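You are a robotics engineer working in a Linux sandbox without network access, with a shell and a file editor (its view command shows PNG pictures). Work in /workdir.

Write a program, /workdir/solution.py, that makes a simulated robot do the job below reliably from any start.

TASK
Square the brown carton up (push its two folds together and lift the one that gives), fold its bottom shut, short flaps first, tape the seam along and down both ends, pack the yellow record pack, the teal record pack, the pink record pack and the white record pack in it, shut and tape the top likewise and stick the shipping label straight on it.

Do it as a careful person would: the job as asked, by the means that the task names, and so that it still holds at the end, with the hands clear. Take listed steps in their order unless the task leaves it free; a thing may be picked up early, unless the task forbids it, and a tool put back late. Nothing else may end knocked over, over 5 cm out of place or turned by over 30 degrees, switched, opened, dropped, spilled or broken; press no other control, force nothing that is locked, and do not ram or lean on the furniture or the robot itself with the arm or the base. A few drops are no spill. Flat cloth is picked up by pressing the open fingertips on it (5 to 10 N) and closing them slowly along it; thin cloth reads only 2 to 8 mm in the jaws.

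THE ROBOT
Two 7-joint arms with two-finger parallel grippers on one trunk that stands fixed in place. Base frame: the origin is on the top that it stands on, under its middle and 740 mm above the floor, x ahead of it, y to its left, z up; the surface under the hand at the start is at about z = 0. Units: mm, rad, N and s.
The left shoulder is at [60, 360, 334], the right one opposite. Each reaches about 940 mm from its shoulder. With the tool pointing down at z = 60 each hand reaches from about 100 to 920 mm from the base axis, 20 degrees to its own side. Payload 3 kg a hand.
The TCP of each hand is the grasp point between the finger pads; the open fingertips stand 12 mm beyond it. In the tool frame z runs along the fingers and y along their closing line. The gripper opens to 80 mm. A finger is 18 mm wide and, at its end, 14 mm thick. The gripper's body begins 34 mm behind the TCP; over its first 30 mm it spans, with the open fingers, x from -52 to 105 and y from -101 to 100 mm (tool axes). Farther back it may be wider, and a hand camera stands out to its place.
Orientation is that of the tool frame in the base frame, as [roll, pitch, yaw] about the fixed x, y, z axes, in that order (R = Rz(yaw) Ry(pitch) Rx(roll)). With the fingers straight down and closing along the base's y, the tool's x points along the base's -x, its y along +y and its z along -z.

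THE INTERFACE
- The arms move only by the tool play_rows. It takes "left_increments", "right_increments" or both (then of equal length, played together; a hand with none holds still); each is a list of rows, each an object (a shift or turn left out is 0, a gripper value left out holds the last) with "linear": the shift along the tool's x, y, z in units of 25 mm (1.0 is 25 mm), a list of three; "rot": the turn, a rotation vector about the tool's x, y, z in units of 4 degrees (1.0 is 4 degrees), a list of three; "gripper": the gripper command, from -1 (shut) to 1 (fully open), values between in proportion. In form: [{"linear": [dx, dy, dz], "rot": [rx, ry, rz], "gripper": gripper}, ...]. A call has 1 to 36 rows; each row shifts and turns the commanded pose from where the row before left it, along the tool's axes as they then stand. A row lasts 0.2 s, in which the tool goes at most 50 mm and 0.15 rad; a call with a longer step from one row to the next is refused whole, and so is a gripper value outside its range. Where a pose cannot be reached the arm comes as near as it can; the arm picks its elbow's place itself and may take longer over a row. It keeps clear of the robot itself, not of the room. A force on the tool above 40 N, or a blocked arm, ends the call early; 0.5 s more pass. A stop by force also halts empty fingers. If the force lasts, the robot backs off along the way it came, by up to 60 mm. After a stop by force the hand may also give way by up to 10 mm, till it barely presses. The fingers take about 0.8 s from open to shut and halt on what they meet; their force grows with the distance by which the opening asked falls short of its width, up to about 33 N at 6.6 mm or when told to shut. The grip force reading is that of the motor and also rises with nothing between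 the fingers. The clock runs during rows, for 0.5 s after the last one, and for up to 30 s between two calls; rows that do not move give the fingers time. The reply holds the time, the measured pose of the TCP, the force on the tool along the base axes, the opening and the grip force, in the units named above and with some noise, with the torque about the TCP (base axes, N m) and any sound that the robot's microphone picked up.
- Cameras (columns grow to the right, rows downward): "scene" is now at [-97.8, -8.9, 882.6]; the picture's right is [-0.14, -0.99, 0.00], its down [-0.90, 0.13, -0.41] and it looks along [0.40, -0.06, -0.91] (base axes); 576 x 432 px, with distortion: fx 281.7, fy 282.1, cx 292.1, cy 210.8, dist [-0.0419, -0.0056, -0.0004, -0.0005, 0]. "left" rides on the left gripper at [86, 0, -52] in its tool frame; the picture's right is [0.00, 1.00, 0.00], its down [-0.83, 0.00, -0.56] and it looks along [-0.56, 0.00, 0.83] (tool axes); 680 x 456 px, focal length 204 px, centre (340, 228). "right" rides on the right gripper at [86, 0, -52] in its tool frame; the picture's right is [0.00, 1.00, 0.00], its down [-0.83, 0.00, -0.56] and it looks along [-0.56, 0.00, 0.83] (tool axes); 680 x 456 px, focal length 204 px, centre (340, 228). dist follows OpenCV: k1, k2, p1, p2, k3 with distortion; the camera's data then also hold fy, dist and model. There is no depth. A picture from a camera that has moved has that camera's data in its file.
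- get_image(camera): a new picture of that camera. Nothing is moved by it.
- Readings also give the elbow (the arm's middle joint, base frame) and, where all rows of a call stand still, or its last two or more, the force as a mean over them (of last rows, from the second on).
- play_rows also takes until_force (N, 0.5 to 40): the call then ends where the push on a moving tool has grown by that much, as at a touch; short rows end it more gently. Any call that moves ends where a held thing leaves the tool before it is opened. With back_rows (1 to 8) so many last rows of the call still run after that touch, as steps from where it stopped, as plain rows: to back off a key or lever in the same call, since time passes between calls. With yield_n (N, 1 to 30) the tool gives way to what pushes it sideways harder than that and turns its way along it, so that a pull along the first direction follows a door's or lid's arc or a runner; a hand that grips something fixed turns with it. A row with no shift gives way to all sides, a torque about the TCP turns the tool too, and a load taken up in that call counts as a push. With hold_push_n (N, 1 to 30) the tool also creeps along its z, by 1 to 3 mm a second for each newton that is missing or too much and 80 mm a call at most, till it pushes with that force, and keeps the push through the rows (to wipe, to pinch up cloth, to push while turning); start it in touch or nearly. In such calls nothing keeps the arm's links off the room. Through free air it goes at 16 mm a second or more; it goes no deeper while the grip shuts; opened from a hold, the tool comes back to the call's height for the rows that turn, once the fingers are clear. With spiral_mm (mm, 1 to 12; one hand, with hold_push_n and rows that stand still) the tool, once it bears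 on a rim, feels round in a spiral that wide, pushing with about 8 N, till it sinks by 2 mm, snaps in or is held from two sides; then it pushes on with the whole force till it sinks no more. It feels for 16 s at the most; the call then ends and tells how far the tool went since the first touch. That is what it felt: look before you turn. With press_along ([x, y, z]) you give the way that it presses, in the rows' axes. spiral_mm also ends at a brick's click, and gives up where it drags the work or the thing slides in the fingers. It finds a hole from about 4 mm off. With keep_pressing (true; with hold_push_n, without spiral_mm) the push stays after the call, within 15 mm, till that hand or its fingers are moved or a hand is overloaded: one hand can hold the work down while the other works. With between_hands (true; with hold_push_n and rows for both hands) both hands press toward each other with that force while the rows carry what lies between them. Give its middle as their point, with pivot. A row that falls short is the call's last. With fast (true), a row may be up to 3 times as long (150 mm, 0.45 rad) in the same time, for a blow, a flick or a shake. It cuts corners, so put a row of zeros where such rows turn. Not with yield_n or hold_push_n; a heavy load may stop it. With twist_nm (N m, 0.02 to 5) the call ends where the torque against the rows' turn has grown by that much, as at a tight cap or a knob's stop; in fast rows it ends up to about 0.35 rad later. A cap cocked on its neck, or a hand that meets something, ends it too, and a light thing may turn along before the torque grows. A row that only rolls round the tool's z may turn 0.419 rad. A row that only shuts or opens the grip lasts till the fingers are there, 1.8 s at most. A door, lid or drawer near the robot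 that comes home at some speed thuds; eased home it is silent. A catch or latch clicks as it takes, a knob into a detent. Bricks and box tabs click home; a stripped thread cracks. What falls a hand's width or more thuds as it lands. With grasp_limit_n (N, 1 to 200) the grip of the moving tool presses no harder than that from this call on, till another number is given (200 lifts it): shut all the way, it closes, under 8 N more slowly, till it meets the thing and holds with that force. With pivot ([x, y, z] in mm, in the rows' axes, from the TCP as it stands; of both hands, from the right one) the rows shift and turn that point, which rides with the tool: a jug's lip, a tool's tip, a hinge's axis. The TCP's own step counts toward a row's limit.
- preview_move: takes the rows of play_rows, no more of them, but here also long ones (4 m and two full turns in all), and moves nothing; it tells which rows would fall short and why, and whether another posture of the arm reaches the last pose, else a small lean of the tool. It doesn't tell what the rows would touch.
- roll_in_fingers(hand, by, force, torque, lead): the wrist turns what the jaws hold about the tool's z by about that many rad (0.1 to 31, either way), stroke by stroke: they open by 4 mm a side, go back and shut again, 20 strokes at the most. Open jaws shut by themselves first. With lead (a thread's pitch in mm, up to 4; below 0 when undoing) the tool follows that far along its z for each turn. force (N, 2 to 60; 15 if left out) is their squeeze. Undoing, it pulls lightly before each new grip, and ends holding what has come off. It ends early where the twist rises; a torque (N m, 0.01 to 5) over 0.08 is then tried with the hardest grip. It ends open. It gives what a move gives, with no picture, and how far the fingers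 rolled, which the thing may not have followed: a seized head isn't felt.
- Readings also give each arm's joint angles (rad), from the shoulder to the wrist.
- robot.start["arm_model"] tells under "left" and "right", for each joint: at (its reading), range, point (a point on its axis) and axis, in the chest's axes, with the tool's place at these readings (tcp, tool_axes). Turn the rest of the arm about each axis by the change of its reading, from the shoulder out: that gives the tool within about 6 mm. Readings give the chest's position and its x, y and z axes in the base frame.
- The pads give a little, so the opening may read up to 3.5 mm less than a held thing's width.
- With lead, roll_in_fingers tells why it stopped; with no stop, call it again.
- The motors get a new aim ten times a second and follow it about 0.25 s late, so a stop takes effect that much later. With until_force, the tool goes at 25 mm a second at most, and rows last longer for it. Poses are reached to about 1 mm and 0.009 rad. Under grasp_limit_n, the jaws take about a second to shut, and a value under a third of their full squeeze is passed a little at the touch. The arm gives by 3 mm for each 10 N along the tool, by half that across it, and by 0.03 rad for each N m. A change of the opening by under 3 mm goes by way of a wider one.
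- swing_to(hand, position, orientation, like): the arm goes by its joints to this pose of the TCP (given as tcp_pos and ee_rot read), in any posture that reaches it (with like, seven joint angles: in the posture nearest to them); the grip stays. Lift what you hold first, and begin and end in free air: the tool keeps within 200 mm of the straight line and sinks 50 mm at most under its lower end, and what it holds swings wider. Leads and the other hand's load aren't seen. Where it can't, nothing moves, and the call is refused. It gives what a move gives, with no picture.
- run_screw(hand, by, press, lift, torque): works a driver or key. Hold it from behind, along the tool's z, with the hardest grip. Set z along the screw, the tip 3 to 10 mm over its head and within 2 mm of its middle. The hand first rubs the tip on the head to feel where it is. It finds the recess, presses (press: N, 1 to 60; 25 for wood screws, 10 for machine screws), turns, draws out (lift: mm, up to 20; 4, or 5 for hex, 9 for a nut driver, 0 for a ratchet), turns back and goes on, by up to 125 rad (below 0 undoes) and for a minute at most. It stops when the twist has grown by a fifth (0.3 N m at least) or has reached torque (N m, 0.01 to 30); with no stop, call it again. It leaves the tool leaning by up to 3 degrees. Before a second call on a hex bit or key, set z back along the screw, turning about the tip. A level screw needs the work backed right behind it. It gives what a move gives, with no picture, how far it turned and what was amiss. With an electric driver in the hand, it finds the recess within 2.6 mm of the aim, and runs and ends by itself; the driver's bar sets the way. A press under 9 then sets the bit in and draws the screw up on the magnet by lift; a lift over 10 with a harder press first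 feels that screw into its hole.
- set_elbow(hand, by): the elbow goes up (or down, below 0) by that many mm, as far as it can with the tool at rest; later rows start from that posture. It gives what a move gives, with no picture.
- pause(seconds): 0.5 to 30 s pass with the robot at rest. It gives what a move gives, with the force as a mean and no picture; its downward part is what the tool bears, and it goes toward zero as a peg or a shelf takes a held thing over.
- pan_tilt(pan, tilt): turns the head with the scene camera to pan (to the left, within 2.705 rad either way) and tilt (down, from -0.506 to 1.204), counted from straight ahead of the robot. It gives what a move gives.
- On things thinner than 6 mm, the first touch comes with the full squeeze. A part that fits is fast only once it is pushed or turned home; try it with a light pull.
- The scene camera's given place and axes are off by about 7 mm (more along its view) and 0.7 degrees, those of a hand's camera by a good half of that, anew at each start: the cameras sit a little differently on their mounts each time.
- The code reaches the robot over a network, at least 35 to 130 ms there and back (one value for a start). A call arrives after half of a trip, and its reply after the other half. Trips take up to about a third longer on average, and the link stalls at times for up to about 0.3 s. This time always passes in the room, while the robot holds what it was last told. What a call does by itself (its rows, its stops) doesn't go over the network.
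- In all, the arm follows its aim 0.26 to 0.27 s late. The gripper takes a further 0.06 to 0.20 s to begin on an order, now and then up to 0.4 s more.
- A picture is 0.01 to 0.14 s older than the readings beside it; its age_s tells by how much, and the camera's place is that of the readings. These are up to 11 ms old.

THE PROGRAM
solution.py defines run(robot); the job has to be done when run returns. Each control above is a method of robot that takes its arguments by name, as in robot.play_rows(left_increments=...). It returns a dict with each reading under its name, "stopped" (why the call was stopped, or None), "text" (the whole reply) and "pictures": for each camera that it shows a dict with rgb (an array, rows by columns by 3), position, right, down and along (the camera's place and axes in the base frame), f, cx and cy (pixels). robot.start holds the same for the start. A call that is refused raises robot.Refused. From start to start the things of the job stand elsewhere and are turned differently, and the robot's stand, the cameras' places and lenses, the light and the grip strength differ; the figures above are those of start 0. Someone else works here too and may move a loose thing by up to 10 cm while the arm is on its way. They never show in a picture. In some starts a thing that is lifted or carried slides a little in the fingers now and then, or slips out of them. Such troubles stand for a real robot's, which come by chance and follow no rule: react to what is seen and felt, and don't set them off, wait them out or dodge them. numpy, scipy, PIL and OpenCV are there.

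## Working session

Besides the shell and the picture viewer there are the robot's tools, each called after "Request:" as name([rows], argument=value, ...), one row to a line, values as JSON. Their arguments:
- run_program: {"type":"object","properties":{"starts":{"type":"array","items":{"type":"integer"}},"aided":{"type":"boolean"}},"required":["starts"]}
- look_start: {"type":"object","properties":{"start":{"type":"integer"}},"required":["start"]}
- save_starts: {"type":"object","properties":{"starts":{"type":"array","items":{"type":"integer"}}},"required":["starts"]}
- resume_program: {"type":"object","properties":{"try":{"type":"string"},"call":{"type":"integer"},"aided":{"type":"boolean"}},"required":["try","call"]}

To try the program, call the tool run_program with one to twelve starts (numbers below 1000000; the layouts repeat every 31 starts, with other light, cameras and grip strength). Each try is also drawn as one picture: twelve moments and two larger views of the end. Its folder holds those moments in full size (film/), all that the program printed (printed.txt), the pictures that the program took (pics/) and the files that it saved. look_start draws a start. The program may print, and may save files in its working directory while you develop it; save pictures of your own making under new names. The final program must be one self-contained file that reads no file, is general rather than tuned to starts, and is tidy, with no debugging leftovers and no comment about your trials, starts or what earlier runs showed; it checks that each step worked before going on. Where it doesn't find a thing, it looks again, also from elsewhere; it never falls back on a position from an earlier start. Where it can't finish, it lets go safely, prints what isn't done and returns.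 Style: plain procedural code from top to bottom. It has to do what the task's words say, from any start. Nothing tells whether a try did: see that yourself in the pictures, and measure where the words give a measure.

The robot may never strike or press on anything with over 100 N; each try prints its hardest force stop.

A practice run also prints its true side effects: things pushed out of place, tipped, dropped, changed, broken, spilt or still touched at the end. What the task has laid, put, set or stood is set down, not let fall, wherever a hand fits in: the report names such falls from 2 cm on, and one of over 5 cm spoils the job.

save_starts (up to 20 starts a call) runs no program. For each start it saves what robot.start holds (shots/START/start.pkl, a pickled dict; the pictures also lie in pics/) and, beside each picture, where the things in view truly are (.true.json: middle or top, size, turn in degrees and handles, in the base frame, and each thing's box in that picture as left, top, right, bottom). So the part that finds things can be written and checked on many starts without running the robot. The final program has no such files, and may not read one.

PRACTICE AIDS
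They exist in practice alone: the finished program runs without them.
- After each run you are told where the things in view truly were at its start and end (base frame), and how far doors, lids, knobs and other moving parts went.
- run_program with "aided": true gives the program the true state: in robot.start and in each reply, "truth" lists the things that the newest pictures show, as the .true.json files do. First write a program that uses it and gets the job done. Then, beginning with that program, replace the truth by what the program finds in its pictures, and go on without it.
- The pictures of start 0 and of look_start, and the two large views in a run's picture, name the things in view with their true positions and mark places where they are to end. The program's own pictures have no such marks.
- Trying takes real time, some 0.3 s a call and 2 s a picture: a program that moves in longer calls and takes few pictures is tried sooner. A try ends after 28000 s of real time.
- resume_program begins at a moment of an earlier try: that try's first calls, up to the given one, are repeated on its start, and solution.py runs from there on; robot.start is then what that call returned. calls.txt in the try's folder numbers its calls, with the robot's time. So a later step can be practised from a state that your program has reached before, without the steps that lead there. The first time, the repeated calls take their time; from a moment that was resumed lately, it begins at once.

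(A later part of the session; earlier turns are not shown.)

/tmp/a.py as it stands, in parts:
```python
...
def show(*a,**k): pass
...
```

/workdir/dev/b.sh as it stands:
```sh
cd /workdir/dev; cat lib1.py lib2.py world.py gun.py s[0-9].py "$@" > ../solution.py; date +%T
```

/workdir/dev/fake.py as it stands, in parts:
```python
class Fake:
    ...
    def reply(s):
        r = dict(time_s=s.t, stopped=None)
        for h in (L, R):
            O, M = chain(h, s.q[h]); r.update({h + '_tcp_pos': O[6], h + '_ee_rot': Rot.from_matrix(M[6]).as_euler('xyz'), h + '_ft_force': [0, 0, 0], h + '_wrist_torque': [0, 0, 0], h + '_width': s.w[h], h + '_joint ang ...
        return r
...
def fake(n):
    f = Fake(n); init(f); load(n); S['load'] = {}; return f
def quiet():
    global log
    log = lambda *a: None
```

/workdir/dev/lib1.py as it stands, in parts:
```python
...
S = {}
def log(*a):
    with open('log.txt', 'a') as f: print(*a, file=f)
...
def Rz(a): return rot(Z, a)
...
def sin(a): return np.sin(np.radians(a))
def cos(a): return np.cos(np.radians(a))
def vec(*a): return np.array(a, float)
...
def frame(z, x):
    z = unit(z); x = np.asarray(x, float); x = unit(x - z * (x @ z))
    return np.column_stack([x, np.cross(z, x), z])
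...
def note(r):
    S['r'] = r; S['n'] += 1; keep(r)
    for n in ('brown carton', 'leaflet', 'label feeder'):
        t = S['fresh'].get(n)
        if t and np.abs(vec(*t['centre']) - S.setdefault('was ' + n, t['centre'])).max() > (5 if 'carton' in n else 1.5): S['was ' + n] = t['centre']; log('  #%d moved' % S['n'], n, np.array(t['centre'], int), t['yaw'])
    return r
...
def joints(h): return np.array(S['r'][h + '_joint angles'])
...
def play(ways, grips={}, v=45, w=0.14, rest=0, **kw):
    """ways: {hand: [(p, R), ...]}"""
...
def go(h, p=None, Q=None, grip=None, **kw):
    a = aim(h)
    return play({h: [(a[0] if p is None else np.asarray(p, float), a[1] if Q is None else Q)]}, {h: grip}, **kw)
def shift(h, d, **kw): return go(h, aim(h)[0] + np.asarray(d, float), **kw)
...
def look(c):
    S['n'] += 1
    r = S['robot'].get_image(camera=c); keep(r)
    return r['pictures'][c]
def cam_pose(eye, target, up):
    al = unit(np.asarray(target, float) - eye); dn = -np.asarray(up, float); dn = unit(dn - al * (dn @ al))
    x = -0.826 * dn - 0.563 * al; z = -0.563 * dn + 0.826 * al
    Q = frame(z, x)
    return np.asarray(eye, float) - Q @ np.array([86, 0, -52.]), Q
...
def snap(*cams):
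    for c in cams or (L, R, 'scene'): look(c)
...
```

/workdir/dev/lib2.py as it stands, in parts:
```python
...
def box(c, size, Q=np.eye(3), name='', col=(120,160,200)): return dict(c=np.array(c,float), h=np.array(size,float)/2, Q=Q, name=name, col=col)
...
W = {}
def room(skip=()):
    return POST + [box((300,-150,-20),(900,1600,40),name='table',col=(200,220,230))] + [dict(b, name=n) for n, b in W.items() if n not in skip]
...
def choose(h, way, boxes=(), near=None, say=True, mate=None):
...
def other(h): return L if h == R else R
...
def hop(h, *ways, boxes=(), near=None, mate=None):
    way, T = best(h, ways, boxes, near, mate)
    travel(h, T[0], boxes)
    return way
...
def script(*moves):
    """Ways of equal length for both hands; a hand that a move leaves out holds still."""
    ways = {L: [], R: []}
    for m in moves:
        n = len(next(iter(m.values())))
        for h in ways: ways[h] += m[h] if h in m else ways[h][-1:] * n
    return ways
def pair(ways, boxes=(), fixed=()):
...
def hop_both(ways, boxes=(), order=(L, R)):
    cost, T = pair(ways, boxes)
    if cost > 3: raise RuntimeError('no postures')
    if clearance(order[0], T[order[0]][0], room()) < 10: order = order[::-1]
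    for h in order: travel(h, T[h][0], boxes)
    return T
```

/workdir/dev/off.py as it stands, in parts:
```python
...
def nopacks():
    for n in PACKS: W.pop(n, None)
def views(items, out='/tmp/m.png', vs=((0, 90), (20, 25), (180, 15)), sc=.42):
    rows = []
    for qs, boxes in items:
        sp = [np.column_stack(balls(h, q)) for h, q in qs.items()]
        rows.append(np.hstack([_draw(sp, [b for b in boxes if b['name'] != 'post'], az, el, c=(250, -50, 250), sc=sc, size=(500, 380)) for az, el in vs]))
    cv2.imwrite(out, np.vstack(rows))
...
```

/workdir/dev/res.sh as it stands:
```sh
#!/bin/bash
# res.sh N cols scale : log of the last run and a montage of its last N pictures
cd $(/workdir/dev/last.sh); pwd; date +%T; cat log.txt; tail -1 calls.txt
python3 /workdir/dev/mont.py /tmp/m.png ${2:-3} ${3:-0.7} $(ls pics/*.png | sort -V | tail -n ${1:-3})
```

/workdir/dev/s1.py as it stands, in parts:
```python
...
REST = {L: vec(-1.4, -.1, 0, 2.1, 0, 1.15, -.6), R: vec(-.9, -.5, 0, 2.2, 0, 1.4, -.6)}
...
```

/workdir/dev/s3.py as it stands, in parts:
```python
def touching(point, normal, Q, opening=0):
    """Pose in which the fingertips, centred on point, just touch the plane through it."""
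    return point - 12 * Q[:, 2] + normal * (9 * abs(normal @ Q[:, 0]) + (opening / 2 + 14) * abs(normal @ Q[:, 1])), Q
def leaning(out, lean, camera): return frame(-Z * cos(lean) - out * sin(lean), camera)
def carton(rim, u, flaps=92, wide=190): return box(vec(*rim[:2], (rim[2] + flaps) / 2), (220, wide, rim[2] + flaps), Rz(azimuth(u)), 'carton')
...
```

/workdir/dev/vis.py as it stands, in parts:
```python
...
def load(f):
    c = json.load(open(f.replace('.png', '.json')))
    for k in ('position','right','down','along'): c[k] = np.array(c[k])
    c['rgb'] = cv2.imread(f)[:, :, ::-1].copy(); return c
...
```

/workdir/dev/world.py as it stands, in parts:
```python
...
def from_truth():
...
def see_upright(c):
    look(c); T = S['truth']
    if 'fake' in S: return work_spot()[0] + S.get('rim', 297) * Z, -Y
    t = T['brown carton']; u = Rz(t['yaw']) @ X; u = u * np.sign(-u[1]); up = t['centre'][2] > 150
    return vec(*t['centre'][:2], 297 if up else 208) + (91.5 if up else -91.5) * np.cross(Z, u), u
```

View /workdir/start0/pics/000_scene.png

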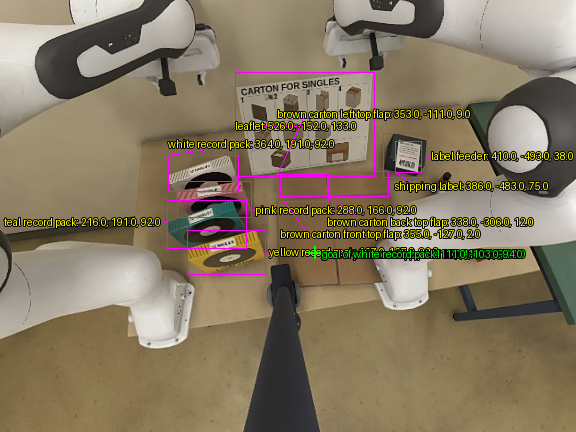

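```bash
cd /workdir/dev; cat fake.py t2.py vis.py mont.py last.sh; ./res.sh 4 2 1.0; python3 -c "
import json
d=json.load(open('/workdir/shots/25/pics/000_scene.true.json'))
for t in d['things']: print(t)
"
```

```text
class Fake:
    """Kinematic stand-in for the robot, for offline checks."""
    class Refused(Exception): pass
    def __init__(s, n):
        r = pickle.load(open(f'/workdir/shots/{n%31}/start.pkl', 'rb')); s.q = {h: np.array(r[h + '_joint angles']) for h in (L, R)}; s.w = {L: 80., R: 80.}; s.t = 0; s.hist = []
        s.start = s.reply(); s.worst = {}
    def reply(s):
        r = dict(time_s=s.t, stopped=None)
        for h in (L, R):
            O, M = chain(h, s.q[h]); r.update({h + '_tcp_pos': O[6], h + '_ee_rot': Rot.from_matrix(M[6]).as_euler('xyz'), h + '_ft_force': [0, 0, 0], h + '_wrist_torque': [0, 0, 0], h + '_width': s.w[h], h + '_joint angles': s.q[h]})
        return r
    def check(s):
        B = {h: balls(h, s.q[h], s.w[h]) for h in (L, R)}; v = {'arms': apart(*B[L], *B[R])}
        for h in (L, R):
            c, r = B[h]; v['lim' + h[0]] = np.minimum(s.q[h] - LO, HI - s.q[h]).min() * 100; v['own' + h[0]] = apart(c[:NW], r[:NW], c[-10:], r[-10:])
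            for b in room(): v[h[0] + ':' + b['name']] = gap(c[NF:-4], r[NF:-4], b).min()
        ld = S['load'].get(R)
        if ld is not None:
            p, Q = tool(R, s.q[R]); c = p + ld[:, :3] @ Q.T
            if ld is PACKLOAD: v['30-tilt'] = 30 - np.degrees(np.arccos(min(1, -Q[2, 2])))
            for b in room():
                if b['name'] != 'table': v['load:' + b['name']] = gap(c, ld[:, 3], b).min() + 8
            v['load:L'] = apart(c, ld[:, 3], *B[L])
        for k in v: s.worst[k] = min(s.worst.get(k, 1e9), v[k])
    def report(s):
        out = ' '.join('%s=%.0f' % kv for kv in s.worst.items() if kv[1] < 15); s.worst = {}; return out
    def play_rows(s, **kw):
        hs = [h for h in (L, R) if h + '_increments' in kw]; P = {}
        for h in hs: O, M = chain(h, s.q[h]); P[h] = O[6], M[6]
        for k in range(len(kw[hs[0] + '_increments'])):
            for h in hs:
                row = kw[h + '_increments'][k]; p, Q = P[h]; g = .5 if 'until_force' in kw else 1
                new = p + Q @ vec(*row['linear']) * 25, Q @ Rot.from_rotvec(np.radians(vec(*row['rot']) * 4)).as_matrix()
                s.q[h] = trace(h, s.q[h], [P[h], new])[-1, 0]; P[h] = new
                if 'gripper' in row: s.w[h] = 40 * row['gripper'] + 40
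            s.t += .2
            if k % 2 == 0: s.check()
        s.t += .6; s.check(); s.hist.append((dict(s.q), room())); return s.reply()
    def swing_to(s, hand, position, orientation, like):
        for q in np.linspace(s.q[hand], like, 9)[1:]: s.q[hand] = q; s.check()
        s.t += 2.5; s.hist.append((dict(s.q), room())); return s.reply()
    def set_elbow(s, hand, by):
        h = hand; p, Q = tool(h, s.q[h])
        for _ in range(60):
            qs = ik(h, p, Q, n=600, margin=.05); qs = qs[np.abs(qs - s.q[h]).max(1) < .25]
            if len(qs): s.q[h] = qs[np.argmax(chain(h, qs)[0][:, 3, 2])]
        s.t += 3; s.check(); return s.reply()
    def pause(s, seconds): return s.reply()
    def get_image(s, camera): return {'pictures': {camera: None}}
def fake(n):
    f = Fake(n); init(f); load(n); S['load'] = {}; return f
def quiet():
    global log
    log = lambda *a: None
exec(open('/workdir/dev/off.py').read())
f=fake(int(sys.argv[1])); nopacks(); S['fake']=2; f.q=dict(REST); note(f.reply()); S['aim']={h:measured(h) for h in (L,R)}
def show(*a,**k):
    r=f.report()
    if r: print(a[0], r)
S['rim']=int(sys.argv[2]); rim,u=see_upright('scene')
try:
    shut(); take_gun(); tape_start(rim,u); q1=dict(f.q); tape_along(rim,u); q2=dict(f.q)
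    views([(q,room()+[carton(rim,u,0)]) for q in (q1,q2)])
except RuntimeError as e:
    print(e); views([(f.q,room()+[carton(rim,u,0)])])
import json, numpy as np, cv2
def load(f):
    c = json.load(open(f.replace('.png', '.json')))
    for k in ('position','right','down','along'): c[k] = np.array(c[k])
    c['rgb'] = cv2.imread(f)[:, :, ::-1].copy(); return c
def project(c, P):
    d = np.asarray(P, float) - c['position']
    z = d @ c['along']; x = d @ c['right'] / z; y = d @ c['down'] / z
    if 'dist' in c:
        k1,k2,p1,p2,k3 = c['dist']; r2 = x*x+y*y; g = 1+k1*r2+k2*r2**2+k3*r2**3
        x, y = x*g+2*p1*x*y+p2*(r2+2*x*x), y*g+p1*(r2+2*y*y)+2*p2*x*y
    return np.stack([c['cx']+c['f']*x, c['cy']+c.get('fy',c['f'])*y], -1), z
def ortho(c, O, U, V, ur, vr, sc=2, grid=20):
    u = np.arange(ur[0], ur[1], 1/sc); v = np.arange(vr[1], vr[0], -1/sc)
    P = np.array(O,float) + u[None,:,None]*np.array(U,float) + v[:,None,None]*np.array(V,float)
    px, z = project(c, P); px[z<=0] = -10
    im = cv2.remap(c['rgb'], px[...,0].astype('f'), px[...,1].astype('f'), cv2.INTER_CUBIC)[:,:,::-1].copy()
    if grid:
        o = im.copy()
        for a in range(int(np.ceil(ur[0]/grid))*grid, ur[1], grid):
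            x = int((a-ur[0])*sc); cv2.line(o,(x,0),(x,im.shape[0]),(255,255,0),1)
        for a in range(int(np.ceil(vr[0]/grid))*grid, vr[1], grid):
            y = int((vr[1]-a)*sc); cv2.line(o,(0,y),(im.shape[1],y),(255,255,0),1)
        im = cv2.addWeighted(im,.75,o,.25,0)
        for a in range(int(np.ceil(ur[0]/grid))*grid, ur[1], grid): cv2.putText(im,str(a),(int((a-ur[0])*sc)+1,10),0,.35,(0,255,255))
        for a in range(int(np.ceil(vr[0]/grid))*grid, vr[1], grid): cv2.putText(im,str(a),(0,int((vr[1]-a)*sc)-1),0,.35,(0,255,255))
    return im
import sys,glob
from PIL import Image, ImageDraw
# usage: mont.py out cols scale files...
out,cols,sc=sys.argv[1],int(sys.argv[2]),float(sys.argv[3]); fs=sys.argv[4:]
ims=[Image.open(f).convert('RGB') for f in fs]
W=int(max(i.width for i in ims)*sc);H=int(max(i.height for i in ims)*sc)
im=Image.new('RGB',(W*cols,H*((len(fs)+cols-1)//cols)))
for k,(f,i) in enumerate(zip(fs,ims)):
    i=i.resize((int(i.width*sc),int(i.height*sc)),Image.LANCZOS); ImageDraw.Draw(i).text((3,3),f.split('/')[-1],fill=(255,255,0))
    im.paste(i,(W*(k%cols),H*(k//cols)))
im.save(out)
#!/bin/bash
ls -d /workdir/runs/* | sort -V | tail -${1:-1}
/workdir/runs/056_start25
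16:04:30
{'name': 'shipping label', 'centre': [324.0, -470.0, 75.0], 'size': [76.0, 114.0, 0.0], 'yaw': -90.0, 'tilt': 0, 'foot_top_z': [75.0, 76.0]} {'name': 'label feeder', 'centre': [350.0, -470.0, 38.0], 'size': [120.0, 118.0, 75.0], 'yaw': -90.0, 'tilt': 0, 'foot_top_z': [0.0, 75.0]}
   choose right cost 0.04 hand 85 wall lim 0.49 env 169 own 210 in -16 -0.4 -0.0 0.2 2.5 -0.2 1.2 -0.2 -> -0.4 -0.0 0.2 2.5 -0.2 1.2 -0.2
   choose right cost 0.12 hand 87 feeder lim 0.42 env 230 own 195 in -76 -0.8 0.1 -0.1 2.6 0.6 1.1 -2.8 -> -0.8 0.1 -0.1 2.6 0.6 1.1 -2.8
   choose left cost 0.30 hand 89 feeder lim 0.32 env 69 own 382 in 204 0.4 1.4 1.3 1.5 -2.1 0.9 1.2 -> 0.4 1.4 1.3 1.5 -2.1 0.9 1.2
   refused it found no way there; nothing moved [0.2, -0.23, 0.14, 2.18, 0.04, 1.19, 0.33] [0.43, 1.4, 1.27, 1.52, -2.11, 0.88, 1.23]
   refused it found no way there; nothing moved [0.35, 0.58, 0.67, 1.85, -1.02, 1.03, 0.77] [0.43, 1.4, 1.27, 1.52, -2.11, 0.88, 1.23]
   refused it found no way there; nothing moved [0.42, 0.96, 0.92, 1.68, -1.52, 0.92, 0.99] [0.43, 1.4, 1.27, 1.52, -2.11, 0.88, 1.23]
   refused it found no way there; nothing moved [0.42, 0.96, 0.92, 1.68, -1.52, 0.92, 0.99] [0.43, 1.4, 1.27, 1.52, -2.11, 0.88, 1.23]
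   refused it found no way there; nothing moved [0.46, 1.14, 1.04, 1.59, -1.77, 0.87, 1.12] [0.43, 1.4, 1.27, 1.52, -2.11, 0.88, 1.23]
   refused it found no way there; nothing moved [0.46, 1.14, 1.04, 1.59, -1.77, 0.87, 1.12] [0.44, 1.27, 1.15, 1.55, -1.94, 0.88, 1.17]
   refused it found no way there; nothing moved [0.46, 1.14, 1.04, 1.59, -1.77, 0.87, 1.12] [0.43, 1.4, 1.27, 1.52, -2.11, 0.88, 1.23]
   refused it found no way there; nothing moved [0.46, 1.14, 1.04, 1.59, -1.77, 0.87, 1.12] [0.44, 1.27, 1.15, 1.55, -1.94, 0.88, 1.17]
   refused it found no way there; nothing moved [0.46, 1.14, 1.04, 1.59, -1.77, 0.87, 1.12] [0.45, 1.2, 1.1, 1.57, -1.86, 0.87, 1.15]
   refused it found no way there; nothing moved [0.46, 1.14, 1.04, 1.59, -1.77, 0.87, 1.12] [0.43, 1.4, 1.27, 1.52, -2.11, 0.88, 1.23]
   refused it found no way there; nothing moved [0.46, 1.14, 1.04, 1.59, -1.77, 0.87, 1.12] [0.44, 1.27, 1.15, 1.55, -1.94, 0.88, 1.17]
   refused it found no way there; nothing moved [0.46, 1.14, 1.04, 1.59, -1.77, 0.87, 1.12] [0.45, 1.2, 1.1, 1.57, -1.86, 0.87, 1.15]
   refused it found no way there; nothing moved [0.46, 1.14, 1.04, 1.59, -1.77, 0.87, 1.12] [0.43, 1.4, 1.27, 1.52, -2.11, 0.88, 1.23]
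   refused it found no way there; nothing moved [0.46, 1.14, 1.04, 1.59, -1.77, 0.87, 1.12] [0.44, 1.27, 1.15, 1.55, -1.94, 0.88, 1.17]
   refused it found no way there; nothing moved [0.46, 1.14, 1.04, 1.59, -1.77, 0.87, 1.12] [0.45, 1.2, 1.1, 1.57, -1.86, 0.87, 1.15]
   refused it found no way there; nothing moved [0.46, 1.14, 1.04, 1.59, -1.77, 0.87, 1.12] [0.43, 1.4, 1.27, 1.52, -2.11, 0.88, 1.23]
   refused it found no way there; nothing moved [0.46, 1.14, 1.04, 1.59, -1.77, 0.87, 1.12] [0.44, 1.27, 1.15, 1.55, -1.94, 0.88, 1.17]
   refused it found no way there; nothing moved [0.46, 1.14, 1.04, 1.59, -1.77, 0.87, 1.12] [0.45, 1.2, 1.1, 1.57, -1.86, 0.87, 1.15]
ABORT cannot travel
8 13.3 s swing_to
{'name': 'yellow record pack', 'centre': [139.0, 155.0, 92.0], 'size': [184.0, 32.0, 184.0], 'yaw': -88.0, 'tilt': 0, 'foot_top_z': [0.0, 184.0], 'box': [156, 259, 249, 307]}
{'name': 'brown carton inside', 'top': [117.0, -90.0, 94.0], 'size': [198.0, 168.0], 'yaw': -90.0}
{'name': 'teal record pack', 'centre': [219.0, 159.0, 92.0], 'size': [184.0, 32.0, 184.0], 'yaw': -91.0, 'tilt': 0, 'foot_top_z': [0.0, 184.0], 'box': [153, 229, 243, 274]}
{'name': 'pink record pack', 'centre': [299.0, 155.0, 92.0], 'size': [184.0, 32.0, 184.0], 'yaw': -90.0, 'tilt': 0, 'foot_top_z': [0.0, 184.0], 'box': [154, 200, 240, 241]}
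{'name': 'white record pack', 'centre': [379.0, 159.0, 92.0], 'size': [184.0, 32.0, 184.0], 'yaw': -92.0, 'tilt': 0, 'foot_top_z': [0.0, 184.0], 'box': [151, 175, 235, 216]}
{'name': 'shipping label', 'centre': [324.0, -470.0, 75.0], 'size': [76.0, 114.0, 0.0], 'yaw': -90.0, 'tilt': 0, 'foot_top_z': [75.0, 76.0], 'box': [393, 161, 430, 198]}
{'name': 'leaflet', 'centre': [540.0, -180.0, 133.0], 'size': [420.0, 193.0, 265.0], 'yaw': -90.0, 'tilt': 0, 'foot_top_z': [0.0, 265.0], 'box': [220, 73, 370, 190]}
{'name': 'brown carton back top flap', 'centre': [363.0, -270.0, 12.0], 'handles': [[400.0, -270.0, 12.0]], 'moves': 'turns', 'axis': [0.0, 1.0, 0.0], 'pivot': [317.0, -270.0, 12.0], 'now': 0.0, 'shut_open': [90.0, 0.0], 'box': [306, 174, 376, 211]}
{'name': 'brown carton front top flap', 'centre': [363.0, -90.0, 2.0], 'handles': [[400.0, -90.0, 2.0]], 'moves': 'turns', 'axis': [0.0, -1.0, 0.0], 'pivot': [317.0, -90.0, 2.0], 'now': 0.0, 'shut_open': [90.0, 0.0], 'box': [250, 188, 313, 212]}
{'name': 'brown carton left top flap', 'centre': [359.0, -75.0, 9.0], 'handles': [[396.0, -75.0, 9.0]], 'moves': 'turns', 'axis': [0.0, 1.0, -0.03], 'pivot': [313.0, -75.0, 9.0], 'now': 0.0, 'shut_open': [90.0, 0.0], 'box': [251, 188, 312, 225]}
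{'name': 'label feeder', 'centre': [350.0, -470.0, 38.0], 'size': [120.0, 118.0, 75.0], 'yaw': -90.0, 'tilt': 0, 'foot_top_z': [0.0, 75.0], 'box': [377, 154, 432, 202]}
{'name': 'brown carton back wall', 'centre': [214.0, -270.0, 12.0], 'moves': 'turns', 'axis': [-1.0, 0.0, 0.0], 'pivot': [214.0, -375.0, 10.0], 'now': 178.0, 'shut_open': [90.0, 0.0], 'box': [312, 197, 392, 277]}
```

View /tmp/m.png

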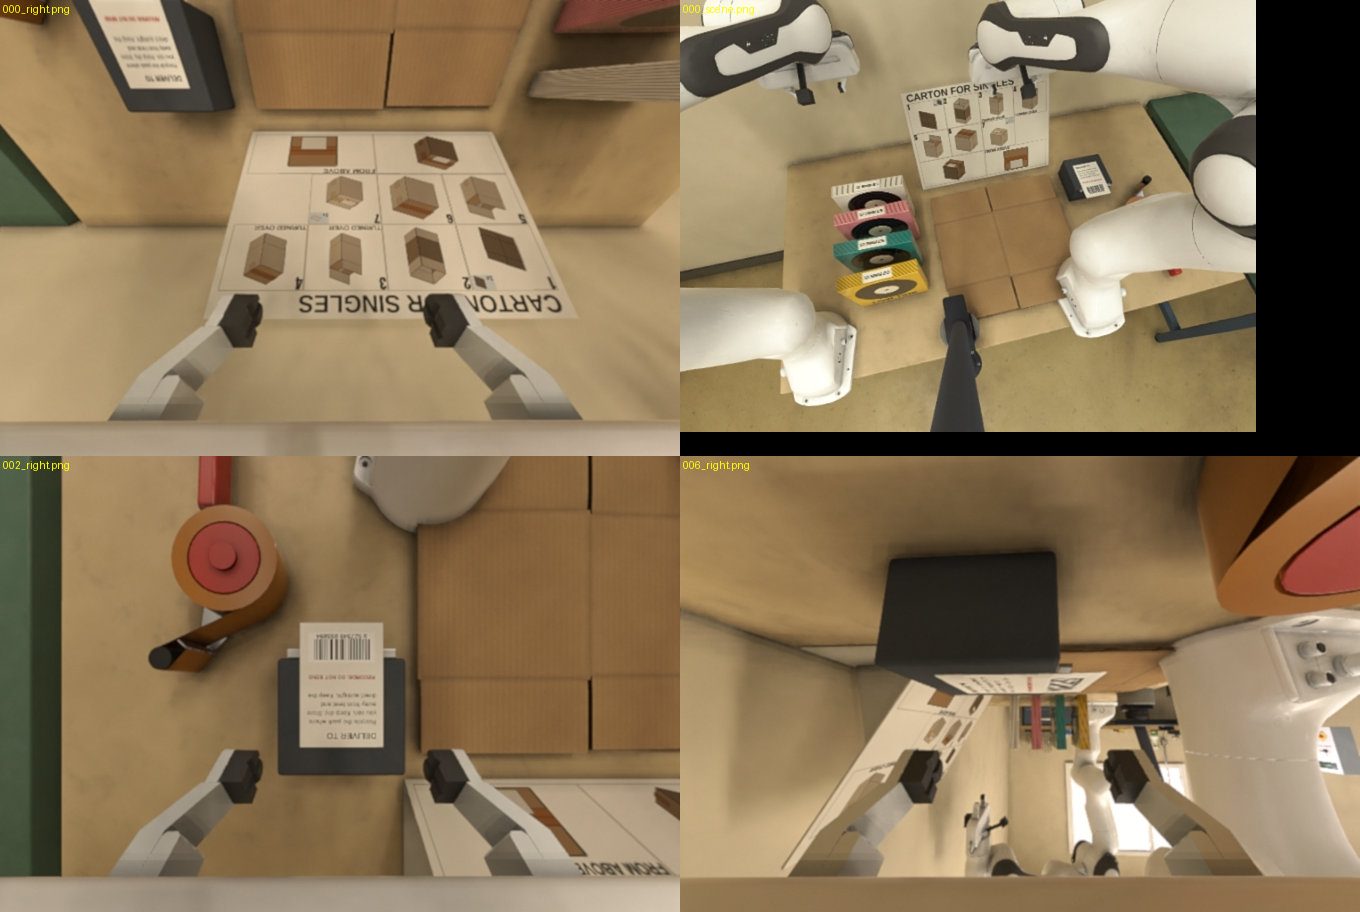

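```bash
cd /workdir/dev; cat > t5.py <<'EOF'
exec(open('/workdir/dev/off.py').read())
quiet()
def label_grip(c, l, az, t, cam):
    # l: unit from label centre to free end; az: direction the hand comes from, about z from l
    out = Rz(az) @ l; side = np.cross(Z, l)
    Q = frame(-out * cos(t) - Z * sin(t), cam * np.cross(Z, out))
    p = c + 48 * l + 30 * np.sign(az) * side * (abs(az) > 20)
    return p, Q
res = {}
for s in list(range(0, 12)) + [25]:
    f = fake(s); nopacks(); f.q = dict(REST); note(f.reply())
    t = S['truth']['shipping label']; c = vec(*t['centre']); l = -Rz(t['yaw']) @ Y
    for h in (L, R):
        for az in (-90, -60, -45, 0, 45, 60, 90):
            for tl in (35, 50, 65):
                cs = []
                for cam in (1, -1):
                    p, Q = label_grip(c, l, az, tl, cam)
                    cs.append(choose(h, [(p + 40 * Rz(az) @ l + 30 * Z, Q), (p, Q), (p + 100 * Z, Q)], mate=REST[other(h)])[0])
                res.setdefault((h, az, tl), []).append(min(min(cs), 9))
for k, v in res.items():
    if np.median(v) < 1: print(k, ' '.join('%.1f' % a for a in v))
EOF
OMP_NUM_THREADS=1 python3 t5.py
```

```text
('left', -90, 35) 0.4 4.7 0.3 0.5 0.3 0.3 0.4 0.4 0.4 0.6 0.5 0.4 0.4
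('left', -90, 50) 0.4 9.0 0.3 0.5 0.3 0.3 0.4 0.4 0.4 0.5 0.5 0.4 0.4
('left', -90, 65) 0.5 9.0 0.3 0.9 0.3 0.3 0.5 0.5 0.4 9.0 2.6 0.5 0.4
('left', -60, 35) 0.4 0.8 0.3 1.0 0.3 0.3 0.4 0.5 0.4 0.6 0.5 0.4 0.4
('left', -60, 50) 0.3 2.2 0.3 2.0 0.3 0.3 0.4 0.8 0.4 0.9 0.6 0.6 0.4
('left', -60, 65) 0.4 9.0 0.4 4.4 0.4 0.5 0.5 1.5 0.4 9.0 7.8 1.2 0.5
('left', -45, 35) 0.4 1.0 0.5 9.0 0.3 0.5 0.4 6.7 0.4 1.6 0.8 1.7 0.6
('left', -45, 50) 0.4 1.1 0.6 9.0 0.4 0.6 0.4 7.4 0.4 2.2 3.7 3.0 0.6
('left', -45, 65) 0.4 9.0 0.7 9.0 0.5 0.9 0.5 6.3 0.4 9.0 9.0 4.5 0.6
('right', -90, 65) 0.1 0.1 2.1 1.1 6.4 5.0 0.4 2.0 0.5 0.3 0.3 1.2 0.7
('right', 45, 65) 0.2 0.3 1.0 0.4 1.2 1.5 0.2 3.5 0.5 0.1 0.1 2.3 1.7
('right', 60, 65) 0.4 0.3 4.3 0.2 1.6 3.3 0.1 2.3 0.2 0.1 0.1 2.1 0.6
('right', 90, 65) 0.2 0.1 1.0 0.1 4.2 4.6 0.1 0.5 0.1 0.1 0.1 0.4 0.2
```

```bash
cd /workdir/dev; cat > s7.py <<'EOF'
def see_label(c):
    look(c); t = S['truth']['shipping label']
    return vec(*t['centre']), -Rz(t['yaw']) @ Y
def at_label(c, free, back=0, up=0, tilt=36):
    out = np.cross(free, Z)
    return c + 47 * free + (33 + back) * out + (up - 3) * Z, frame(-out * cos(tilt) - Z * sin(tilt), -free)
EOF
cat > e1.py <<'EOF'
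def lab(): t = S['truth']['shipping label']; log('   ', t['centre'], t['size'], t['yaw'], t['tilt'])
def main(robot):
    from_truth(); c, free = see_label('scene')
    hop(R, [cam_pose(c + vec(-20, -160, 150), c + 40 * free, Y)]); look(R)
    way = [at_label(c, free, *k) for k in ((150, 130), (40, 10), (0, 0), (0, 12), (0, 100))]
    hop(L, way, mate=joints(R)); go(L, *way[1], grip=46); go(L, *way[2], v=10, rest=2); show('at', q=True); snap(L, R)
    go(L, *way[3], grip=0, v=3, rest=4); show('shut'); snap(L, R); lab()
    shift(L, 25 * Z, v=4, rest=2); show('up'); snap(L, R); lab()
    shift(L, 60 * Z, v=4, rest=2); show('up'); snap(L, R); lab()
EOF
./b.sh e1.py
```

```text
16:05:50
```

Request:
run_program(starts=[25], aided=true)

```text
start 25: the program ran to its end; ended at 23 s after 19 calls; force stops 0; side effects: ds label is still touched; picture: runs/057_start25/film.png
truly, at the start (base frame, mm): yellow record pack middle [139.0, 155.0, 92.0], turned -88.0 degrees; brown carton inside top [117.0, -90.0, 94.0], turned -90.0 degrees; teal record pack middle [219.0, 159.0, 92.0], turned -91.0 degrees; pink record pack middle [299.0, 155.0, 92.0], turned -90.0 degrees; white record pack middle [379.0, 159.0, 92.0], turned -92.0 degrees; shipping label middle [324.0, -470.0, 75.0], turned -90.0 degrees; leaflet middle [540.0, -180.0, 133.0], turned -90.0 degrees; brown carton back top flap middle [363.0, -270.0, 12.0], turned to 0.0 degrees (shut 90.0, open 0.0); brown carton front top flap middle [363.0, -90.0, 2.0], turned to 0.0 degrees (shut 90.0, open 0.0); brown carton left top flap middle [359.0, -75.0, 9.0], turned to 0.0 degrees (shut 90.0, open 0.0); label feeder middle [350.0, -470.0, 38.0], turned -90.0 degrees; brown carton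 back wall middle [214.0, -270.0, 12.0], turned to 178.0 degrees (shut 90.0, open 0.0)
truly, at the end (base frame, mm): yellow record pack middle [139.0, 155.0, 92.0], turned -88.0 degrees; brown carton inside top [117.0, -90.0, 94.0], turned -90.0 degrees; teal record pack middle [219.0, 159.0, 92.0], turned -91.0 degrees; pink record pack middle [299.0, 155.0, 92.0], turned -90.0 degrees; white record pack middle [379.0, 159.0, 92.0], turned -92.0 degrees; shipping label middle [322.0, -456.0, 142.0], turned -89.0 degrees; red tape gun middle [158.0, -598.0, 29.0], turned -2.0 degrees; label feeder middle [350.0, -470.0, 38.0], turned -90.0 degrees; brown carton right wall middle [214.0, -285.0, 5.0], turned to 2.0 degrees (shut 90.0, open 0.0); brown carton back wall middle [214.0, -270.0, 12.0], turned to 178.0 degrees (shut 90.0, open 0.0); brown carton right top flap middle [359.0, -285.0, 5.0], turned to -0.0 degrees (shut 90.0, open 0.0); brown carton back top flap middle [363.0, -270.0, 12.0], turned to 0.0 degrees (shut 90.0, open 0.0); brown carton back bottom flap middle [65.0, -270.0, 12.0], turned to 0.0 degrees (shut 90.0, open 0.0); leaflet middle [540.0, -180.0, 133.0], turned -90.0 degrees; brown carton left wall middle [214.0, -75.0, 9.0], turned to 2.0 degrees (shut 90.0, open 0.0); brown carton left top flap middle [359.0, -75.0, 9.0], turned to 0.0 degrees (shut 90.0, open 0.0)
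truly, parts that move: brown carton back top flap turns from 90 (shut) to 0 (open) degrees: 0 at the start, 0 to 0 on the way, 0 at the end; brown carton front top flap turns from 90 (shut) to 0 (open) degrees: 0 at the start, 0 to 0 on the way, 0 at the end; brown carton left top flap turns from 90 (shut) to 0 (open) degrees: 0 at the start, 0 to 0 on the way, 0 at the end; brown carton back wall turns from 90 (shut) to 0 (open) degrees: 178 at the start, 178 to 178 on the way, 178 at the end; brown carton back bottom flap turns from 90 (shut) to 0 (open) degrees: 0 at the start, 0 to 0 on the way, 0 at the end; brown carton right wall turns from 90 (shut) to 0 (open) degrees: 2 at the start, 2 to 2 on the way, 2 at the end; brown carton left wall turns from 90 (shut) to 0 (open) degrees: 2 at the start, 2 to 2 on the way, 2 at the end; brown carton right top flap turns from 90 (shut) to 0 (open) degrees: -0 at the start, -0 to -0 on the way, -0 at the end
```

```bash
cd /workdir/dev; ./res.sh 8 2 0.8
```

```text
/workdir/runs/057_start25
16:07:08
   choose right cost 0.09 hand 80 table lim 0.92 env 202 own 225 in -177 -0.7 0.6 -0.4 2.1 0.6 1.9 0.2 -> -0.7 0.6 -0.4 2.1 0.6 1.9 0.2
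   choose left cost 0.41 hand 15 feeder lim 0.30 env 42 own 324 in 248 0.1 1.0 1.1 1.9 -2.2 0.1 -0.3 -> 0.6 1.2 0.9 1.3 -1.6 0.1 -1.0
#8 at t=13 bw=178 lw=2 rw=2
    l [278 -437 72] e[1.1 0.1 -0.2] F[0.1 -0.2 -0.2] w46 q 0.67 1.44 0.83 1.14 -1.76 0.05 -0.87 r [292 -593 133] e[0.2 -0.3 0. ] F[-0.2 0. 0.4] w80 q -0.69 0.60 -0.41 2.12 0.58 1.92 0.19
#11 shut t=16 
    l [278 -438 88] e[0.6 -0.7 3.7] F[-0.5 -2.5 4.5] w0 r [292 -592 133] e[0.2 -0.2 0.1] F[0.1 -0.1 0.2] w80
    [324.0, -464.0, 90.0] [76.0, 114.0, 0.0] -90.0 34
#14 up t=18 
    l [276 -436 110] e[-0.6 0.6 0.7] F[0.1 0.2 0.1] w0 r [292 -593 133] e[0.2 -0.3 0. ] F[0.1 0.5 0.3] w80
    [323.0, -465.0, 93.0] [76.0, 114.0, 0.0] -89.0 26
#17 up t=22 
    l [276 -436 170] e[-0.5 1.4 1. ] F[0.2 0.1 0.1] w0 r [292 -593 133] e[0.2 -0.3 0. ] F[0.2 0. -0.1] w80
    [322.0, -456.0, 142.0] [76.0, 114.0, 0.0] -89.0 43
19 22.7 s get_image
```

View /tmp/m.png

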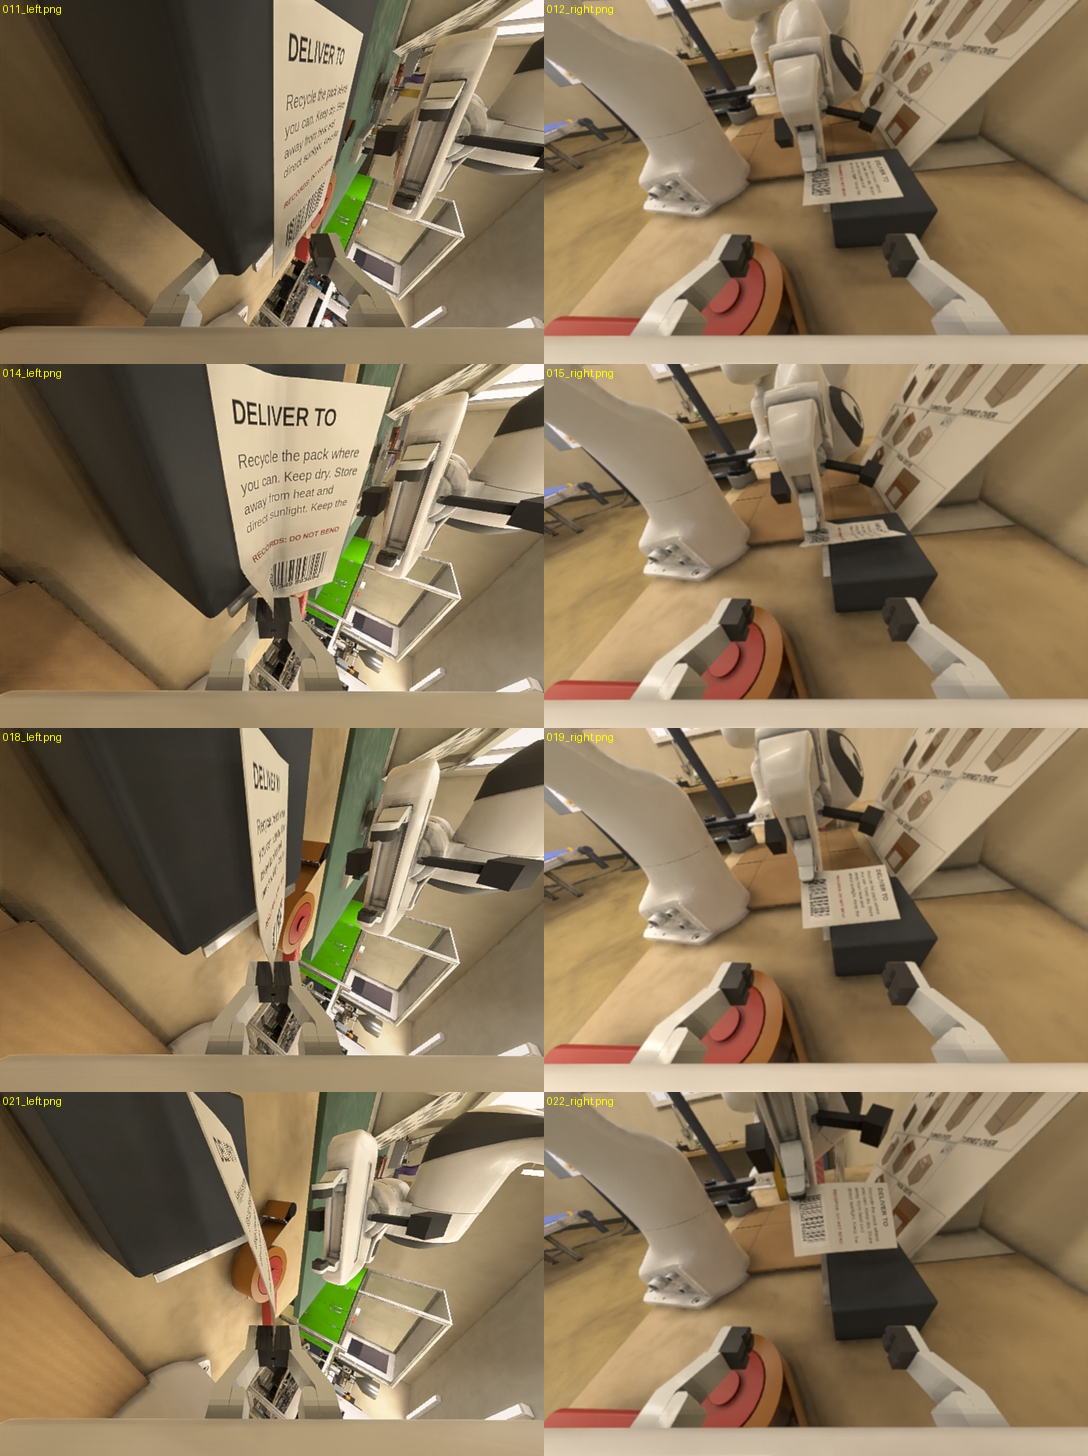

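```bash
cd /workdir/dev
cat > s7.py <<'EOF'
def see_label(c):
    look(c); t = S['truth']['shipping label']
    return vec(*t['centre']), -Rz(t['yaw']) @ Y
def at_label(c, free, back=0, up=0, tilt=36):
    out = np.cross(free, Z)
    return c + 47 * free + (33 + back) * out + (up - 3) * Z, frame(-out * cos(tilt) - Z * sin(tilt), -free)
def on_label(c, free, along, across, up):
    out = np.cross(free, Z)
    return touching(c + along * free + across * out + up * Z, Z, leaning(-out, S.get('ll', 4), -out))
def labelling(rim, free):
    c = rim + 48 * np.cross(free, Z) + 2 * Z
    return dict(
        ready={L: [at_label(c, free, -21, 110, 45)], R: [on_label(c, free, -20, -70, 60)]},
        lay={L: [at_label(c, free, 71 * cos(a) - 71, 71 * sin(a) + 3, 45) for a in (45, 35, 25, 20)]},
        pin={R: [on_label(c, free, 10, -24, 20), on_label(c, free, 10, -24, -3)]},
        loose={L: [at_label(c, free, -4, 33, 45)]},
        out={L: [at_label(c, free, 15, 40, 45), at_label(c, free, 35, 50, 45)]},
        away={L: [at_label(c + 130 * free, free, 35, 120, 45)]},
        dab={R: [on_label(c, free, a, b, up) for b in (-28, -9, 9, 28) for a in (14, 42, -14, -42) for up in (8, -3, 8)]})
def take_label():
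    c, free = see_label('scene')
    way = [at_label(c, free, *k) for k in ((150, 130), (40, 10), (0, 0), (0, 20), (0, 100), (150, 200))]
    hop(L, way, mate=joints(R)); go(L, *way[1], grip=46); go(L, *way[2], v=10, rest=2); show('at', q=True)
    go(L, *way[3], grip=0, v=5, rest=2); show('shut')
    go(L, *way[4], v=10); look(L); go(L, *way[5])
def stick_label(rim, free):
    moves = labelling(rim, free)
    hop_both(script(*moves.values()))
    for name, move in moves.items():
        play(move, {R: 0} if name == 'ready' else {L: 14} if name == 'loose' else {}, v=25 if name in ('ready', 'away') else 14 if name == 'dab' else 6, rest=2); show(name, list(move))
        if 'fake' not in S: snap(R); t = S['truth']['shipping label']; log('   ', t['centre'], t['yaw'], t['tilt'])
EOF
cat > t5.py <<'EOF'
exec(open('/workdir/dev/off.py').read())
for s in (25, 7, 1, 2):
    f = fake(s); nopacks(); S['fake'] = 2; f.q = dict(REST); note(f.reply()); S['rim'] = 208
    rim, u = see_upright('scene'); W['carton'] = carton(rim, u, 2)
    for free in (u, -u):
        cost, T = pair(script(*labelling(rim, free).values()))
        if s == 25 and free[1] > 0: views([({h: T[h][k] for h in T}, room()) for k in (10, -1)])
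EOF
OMP_NUM_THREADS=1 python3 t5.py
```

```text
   pair cost 198059209.70 (198059170.88 0.07) gap -37 [-0.6  1.   2.2  2.6 -1.4  1.7  0.6] [-0.5  0.9  1.7  2.2 -0.9  1.3 -1.5]
   pair cost 67.53 (60.78 0.07) gap -19 [-1.2 -0.2  1.6  2.1  0.5  1.8  1.9] [ 0.5 -0.3  0.6  2.5  0.1  0.9  1. ]
   pair cost 3367409991.50 (3367409950.56 0.22) gap -37 [-0.4  1.1  2.1  2.6 -1.5  1.9  0.7] [ 2.6 -0.8 -1.4  2.2 -0.8  1.2 -1.5]
   pair cost 78498.23 (78491.48 0.08) gap -19 [-0.9 -0.3  1.4  2.2  0.5  1.8  1.8] [ 0.9 -0.3  0.2  2.5  0.   0.9  1.1]
   pair cost 198059209.70 (198059170.88 0.07) gap -37 [-0.6  1.   2.2  2.6 -1.4  1.7  0.6] [-0.5  0.9  1.7  2.2 -0.9  1.3 -1.5]
   pair cost 388121.23 (388114.49 0.07) gap -19 [-1.2 -0.2  1.6  2.1  0.5  1.8  1.9] [ 0.5 -0.3  0.6  2.5  0.1  0.9  1. ]
   pair cost 198059209.70 (198059170.88 0.07) gap -37 [-0.6  1.   2.2  2.6 -1.4  1.7  0.6] [-0.5  0.9  1.7  2.2 -0.9  1.3 -1.5]
   pair cost 7.42 (0.68 0.07) gap -19 [-1.2 -0.2  1.6  2.1  0.5  1.8  1.9] [ 0.5 -0.3  0.6  2.5  0.1  0.9  1. ]
```

View /tmp/m.png

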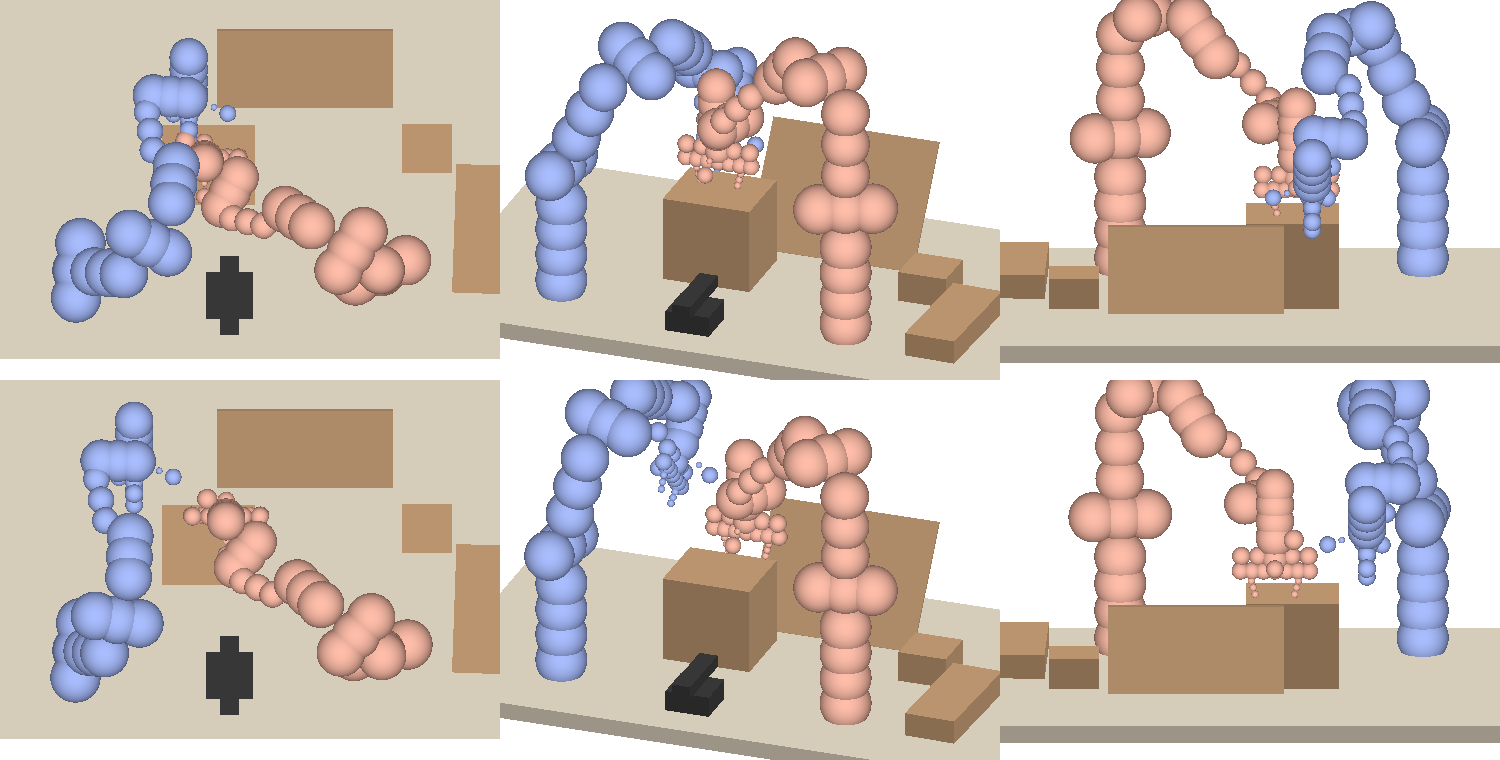

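```bash
cd /workdir/dev; python3 - <<'EOF'
s=open('s7.py').read()
a=s.index('def on_label'); b=s.index('def take_label')
s=s[:a]+'''def on_label(c, free, along, across, up):
    out = np.cross(free, Z); side = Rz(30) @ -out
    return touching(c + along * free + across * out + up * Z, Z, leaning(side, 15, side))
def labelling(rim, free):
    c = rim - 45 * np.cross(free, Z) + 2 * Z
    return dict(
        ready={L: [at_label(c, free, -30, 110, 55)], R: [on_label(c, free, -30, -60, 60)]},
        lay={L: [at_label(c, free, 70 * cos(a) - 71, 70 * sin(a) + 3, 55) for a in (55, 45, 35)]},
        pin={R: [on_label(c, free, 5, -24, 25), on_label(c, free, 5, -24, -3)]},
        loose={L: [at_label(c, free, -14, 43, 55)]},
        out={L: [at_label(c, free, 5, 45, 55), at_label(c, free, 30, 55, 55)]},
        away={L: [at_label(c + 170 * free, free, 30, 120, 55)]},
        dab={R: [on_label(c, free, a, b, up) for b in (-28, -9, 9, 28) for a in (14, 42, -14, -42) for up in (8, -3, 8)]})
'''+s[b:]
open('s7.py','w').write(s)
EOF
sed -i 's/for free in (u, -u)/for free in (-u,)/; s/; W\[.carton.\] = carton(rim, u, 2)//; s/}, room())/}, room() + [carton(rim, u, 2)])/' t5.py
OMP_NUM_THREADS=1 python3 t5.py
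```

```text
   pair cost 2.82 (0.11 0.11) gap -10 [-0.2 -0.5  0.8  2.4  0.6  1.7  1.9] [-0.9  0.8  2.2  2.7 -1.   1.1  1.5]
   pair cost 2.82 (0.10 0.11) gap -10 [-0.2 -0.6  0.8  2.5  0.6  1.7  1.9] [-0.6  1.1  2.1  2.7 -1.2  1.3  1.6]
   pair cost 2.82 (0.11 0.11) gap -10 [-0.2 -0.5  0.8  2.4  0.6  1.7  1.9] [-0.9  0.8  2.2  2.7 -1.   1.1  1.5]
   pair cost 2.82 (0.11 0.11) gap -10 [-0.2 -0.5  0.8  2.4  0.6  1.7  1.9] [-0.9  0.8  2.2  2.7 -1.   1.1  1.5]
```

```bash
cd /workdir/dev; sed -i 's/side = Rz(30) @ -out/side = Rz(15) @ -out/; s/leaning(side, 15, side)/leaning(side, 20, side)/' s7.py; OMP_NUM_THREADS=1 python3 t5.py
cat > e1.py <<'EOF'
def main(robot):
    look('scene'); from_truth(); W['feeder'] = box((350, -470, 38), (118, 120, 75)); W['gun'] = box((158, -598, 29), (306, 126, 58), Rz(-2))
    shift(L, vec(0, 200, 150))
    stick_label(vec(280, -175, 11), -X)
EOF
./b.sh e1.py
```

```text
   pair cost 2.41 (0.11 0.12) gap -8 [-0.2 -0.5  0.8  2.4  0.6  1.7  1.9] [-0.8  0.8  2.2  2.6 -1.1  1.2  1.8]
   pair cost 2.43 (0.10 0.15) gap -8 [-0.2 -0.6  0.8  2.5  0.6  1.7  1.9] [-0.7  0.8  2.2  2.7 -1.1  1.2  1.9]
   pair cost 2.41 (0.11 0.12) gap -8 [-0.2 -0.5  0.8  2.4  0.6  1.7  1.9] [-0.8  0.8  2.2  2.6 -1.1  1.2  1.8]
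   pair cost 2.41 (0.11 0.12) gap -8 [-0.2 -0.5  0.8  2.4  0.6  1.7  1.9] [-0.8  0.8  2.2  2.6 -1.1  1.2  1.8]
16:08:30
```

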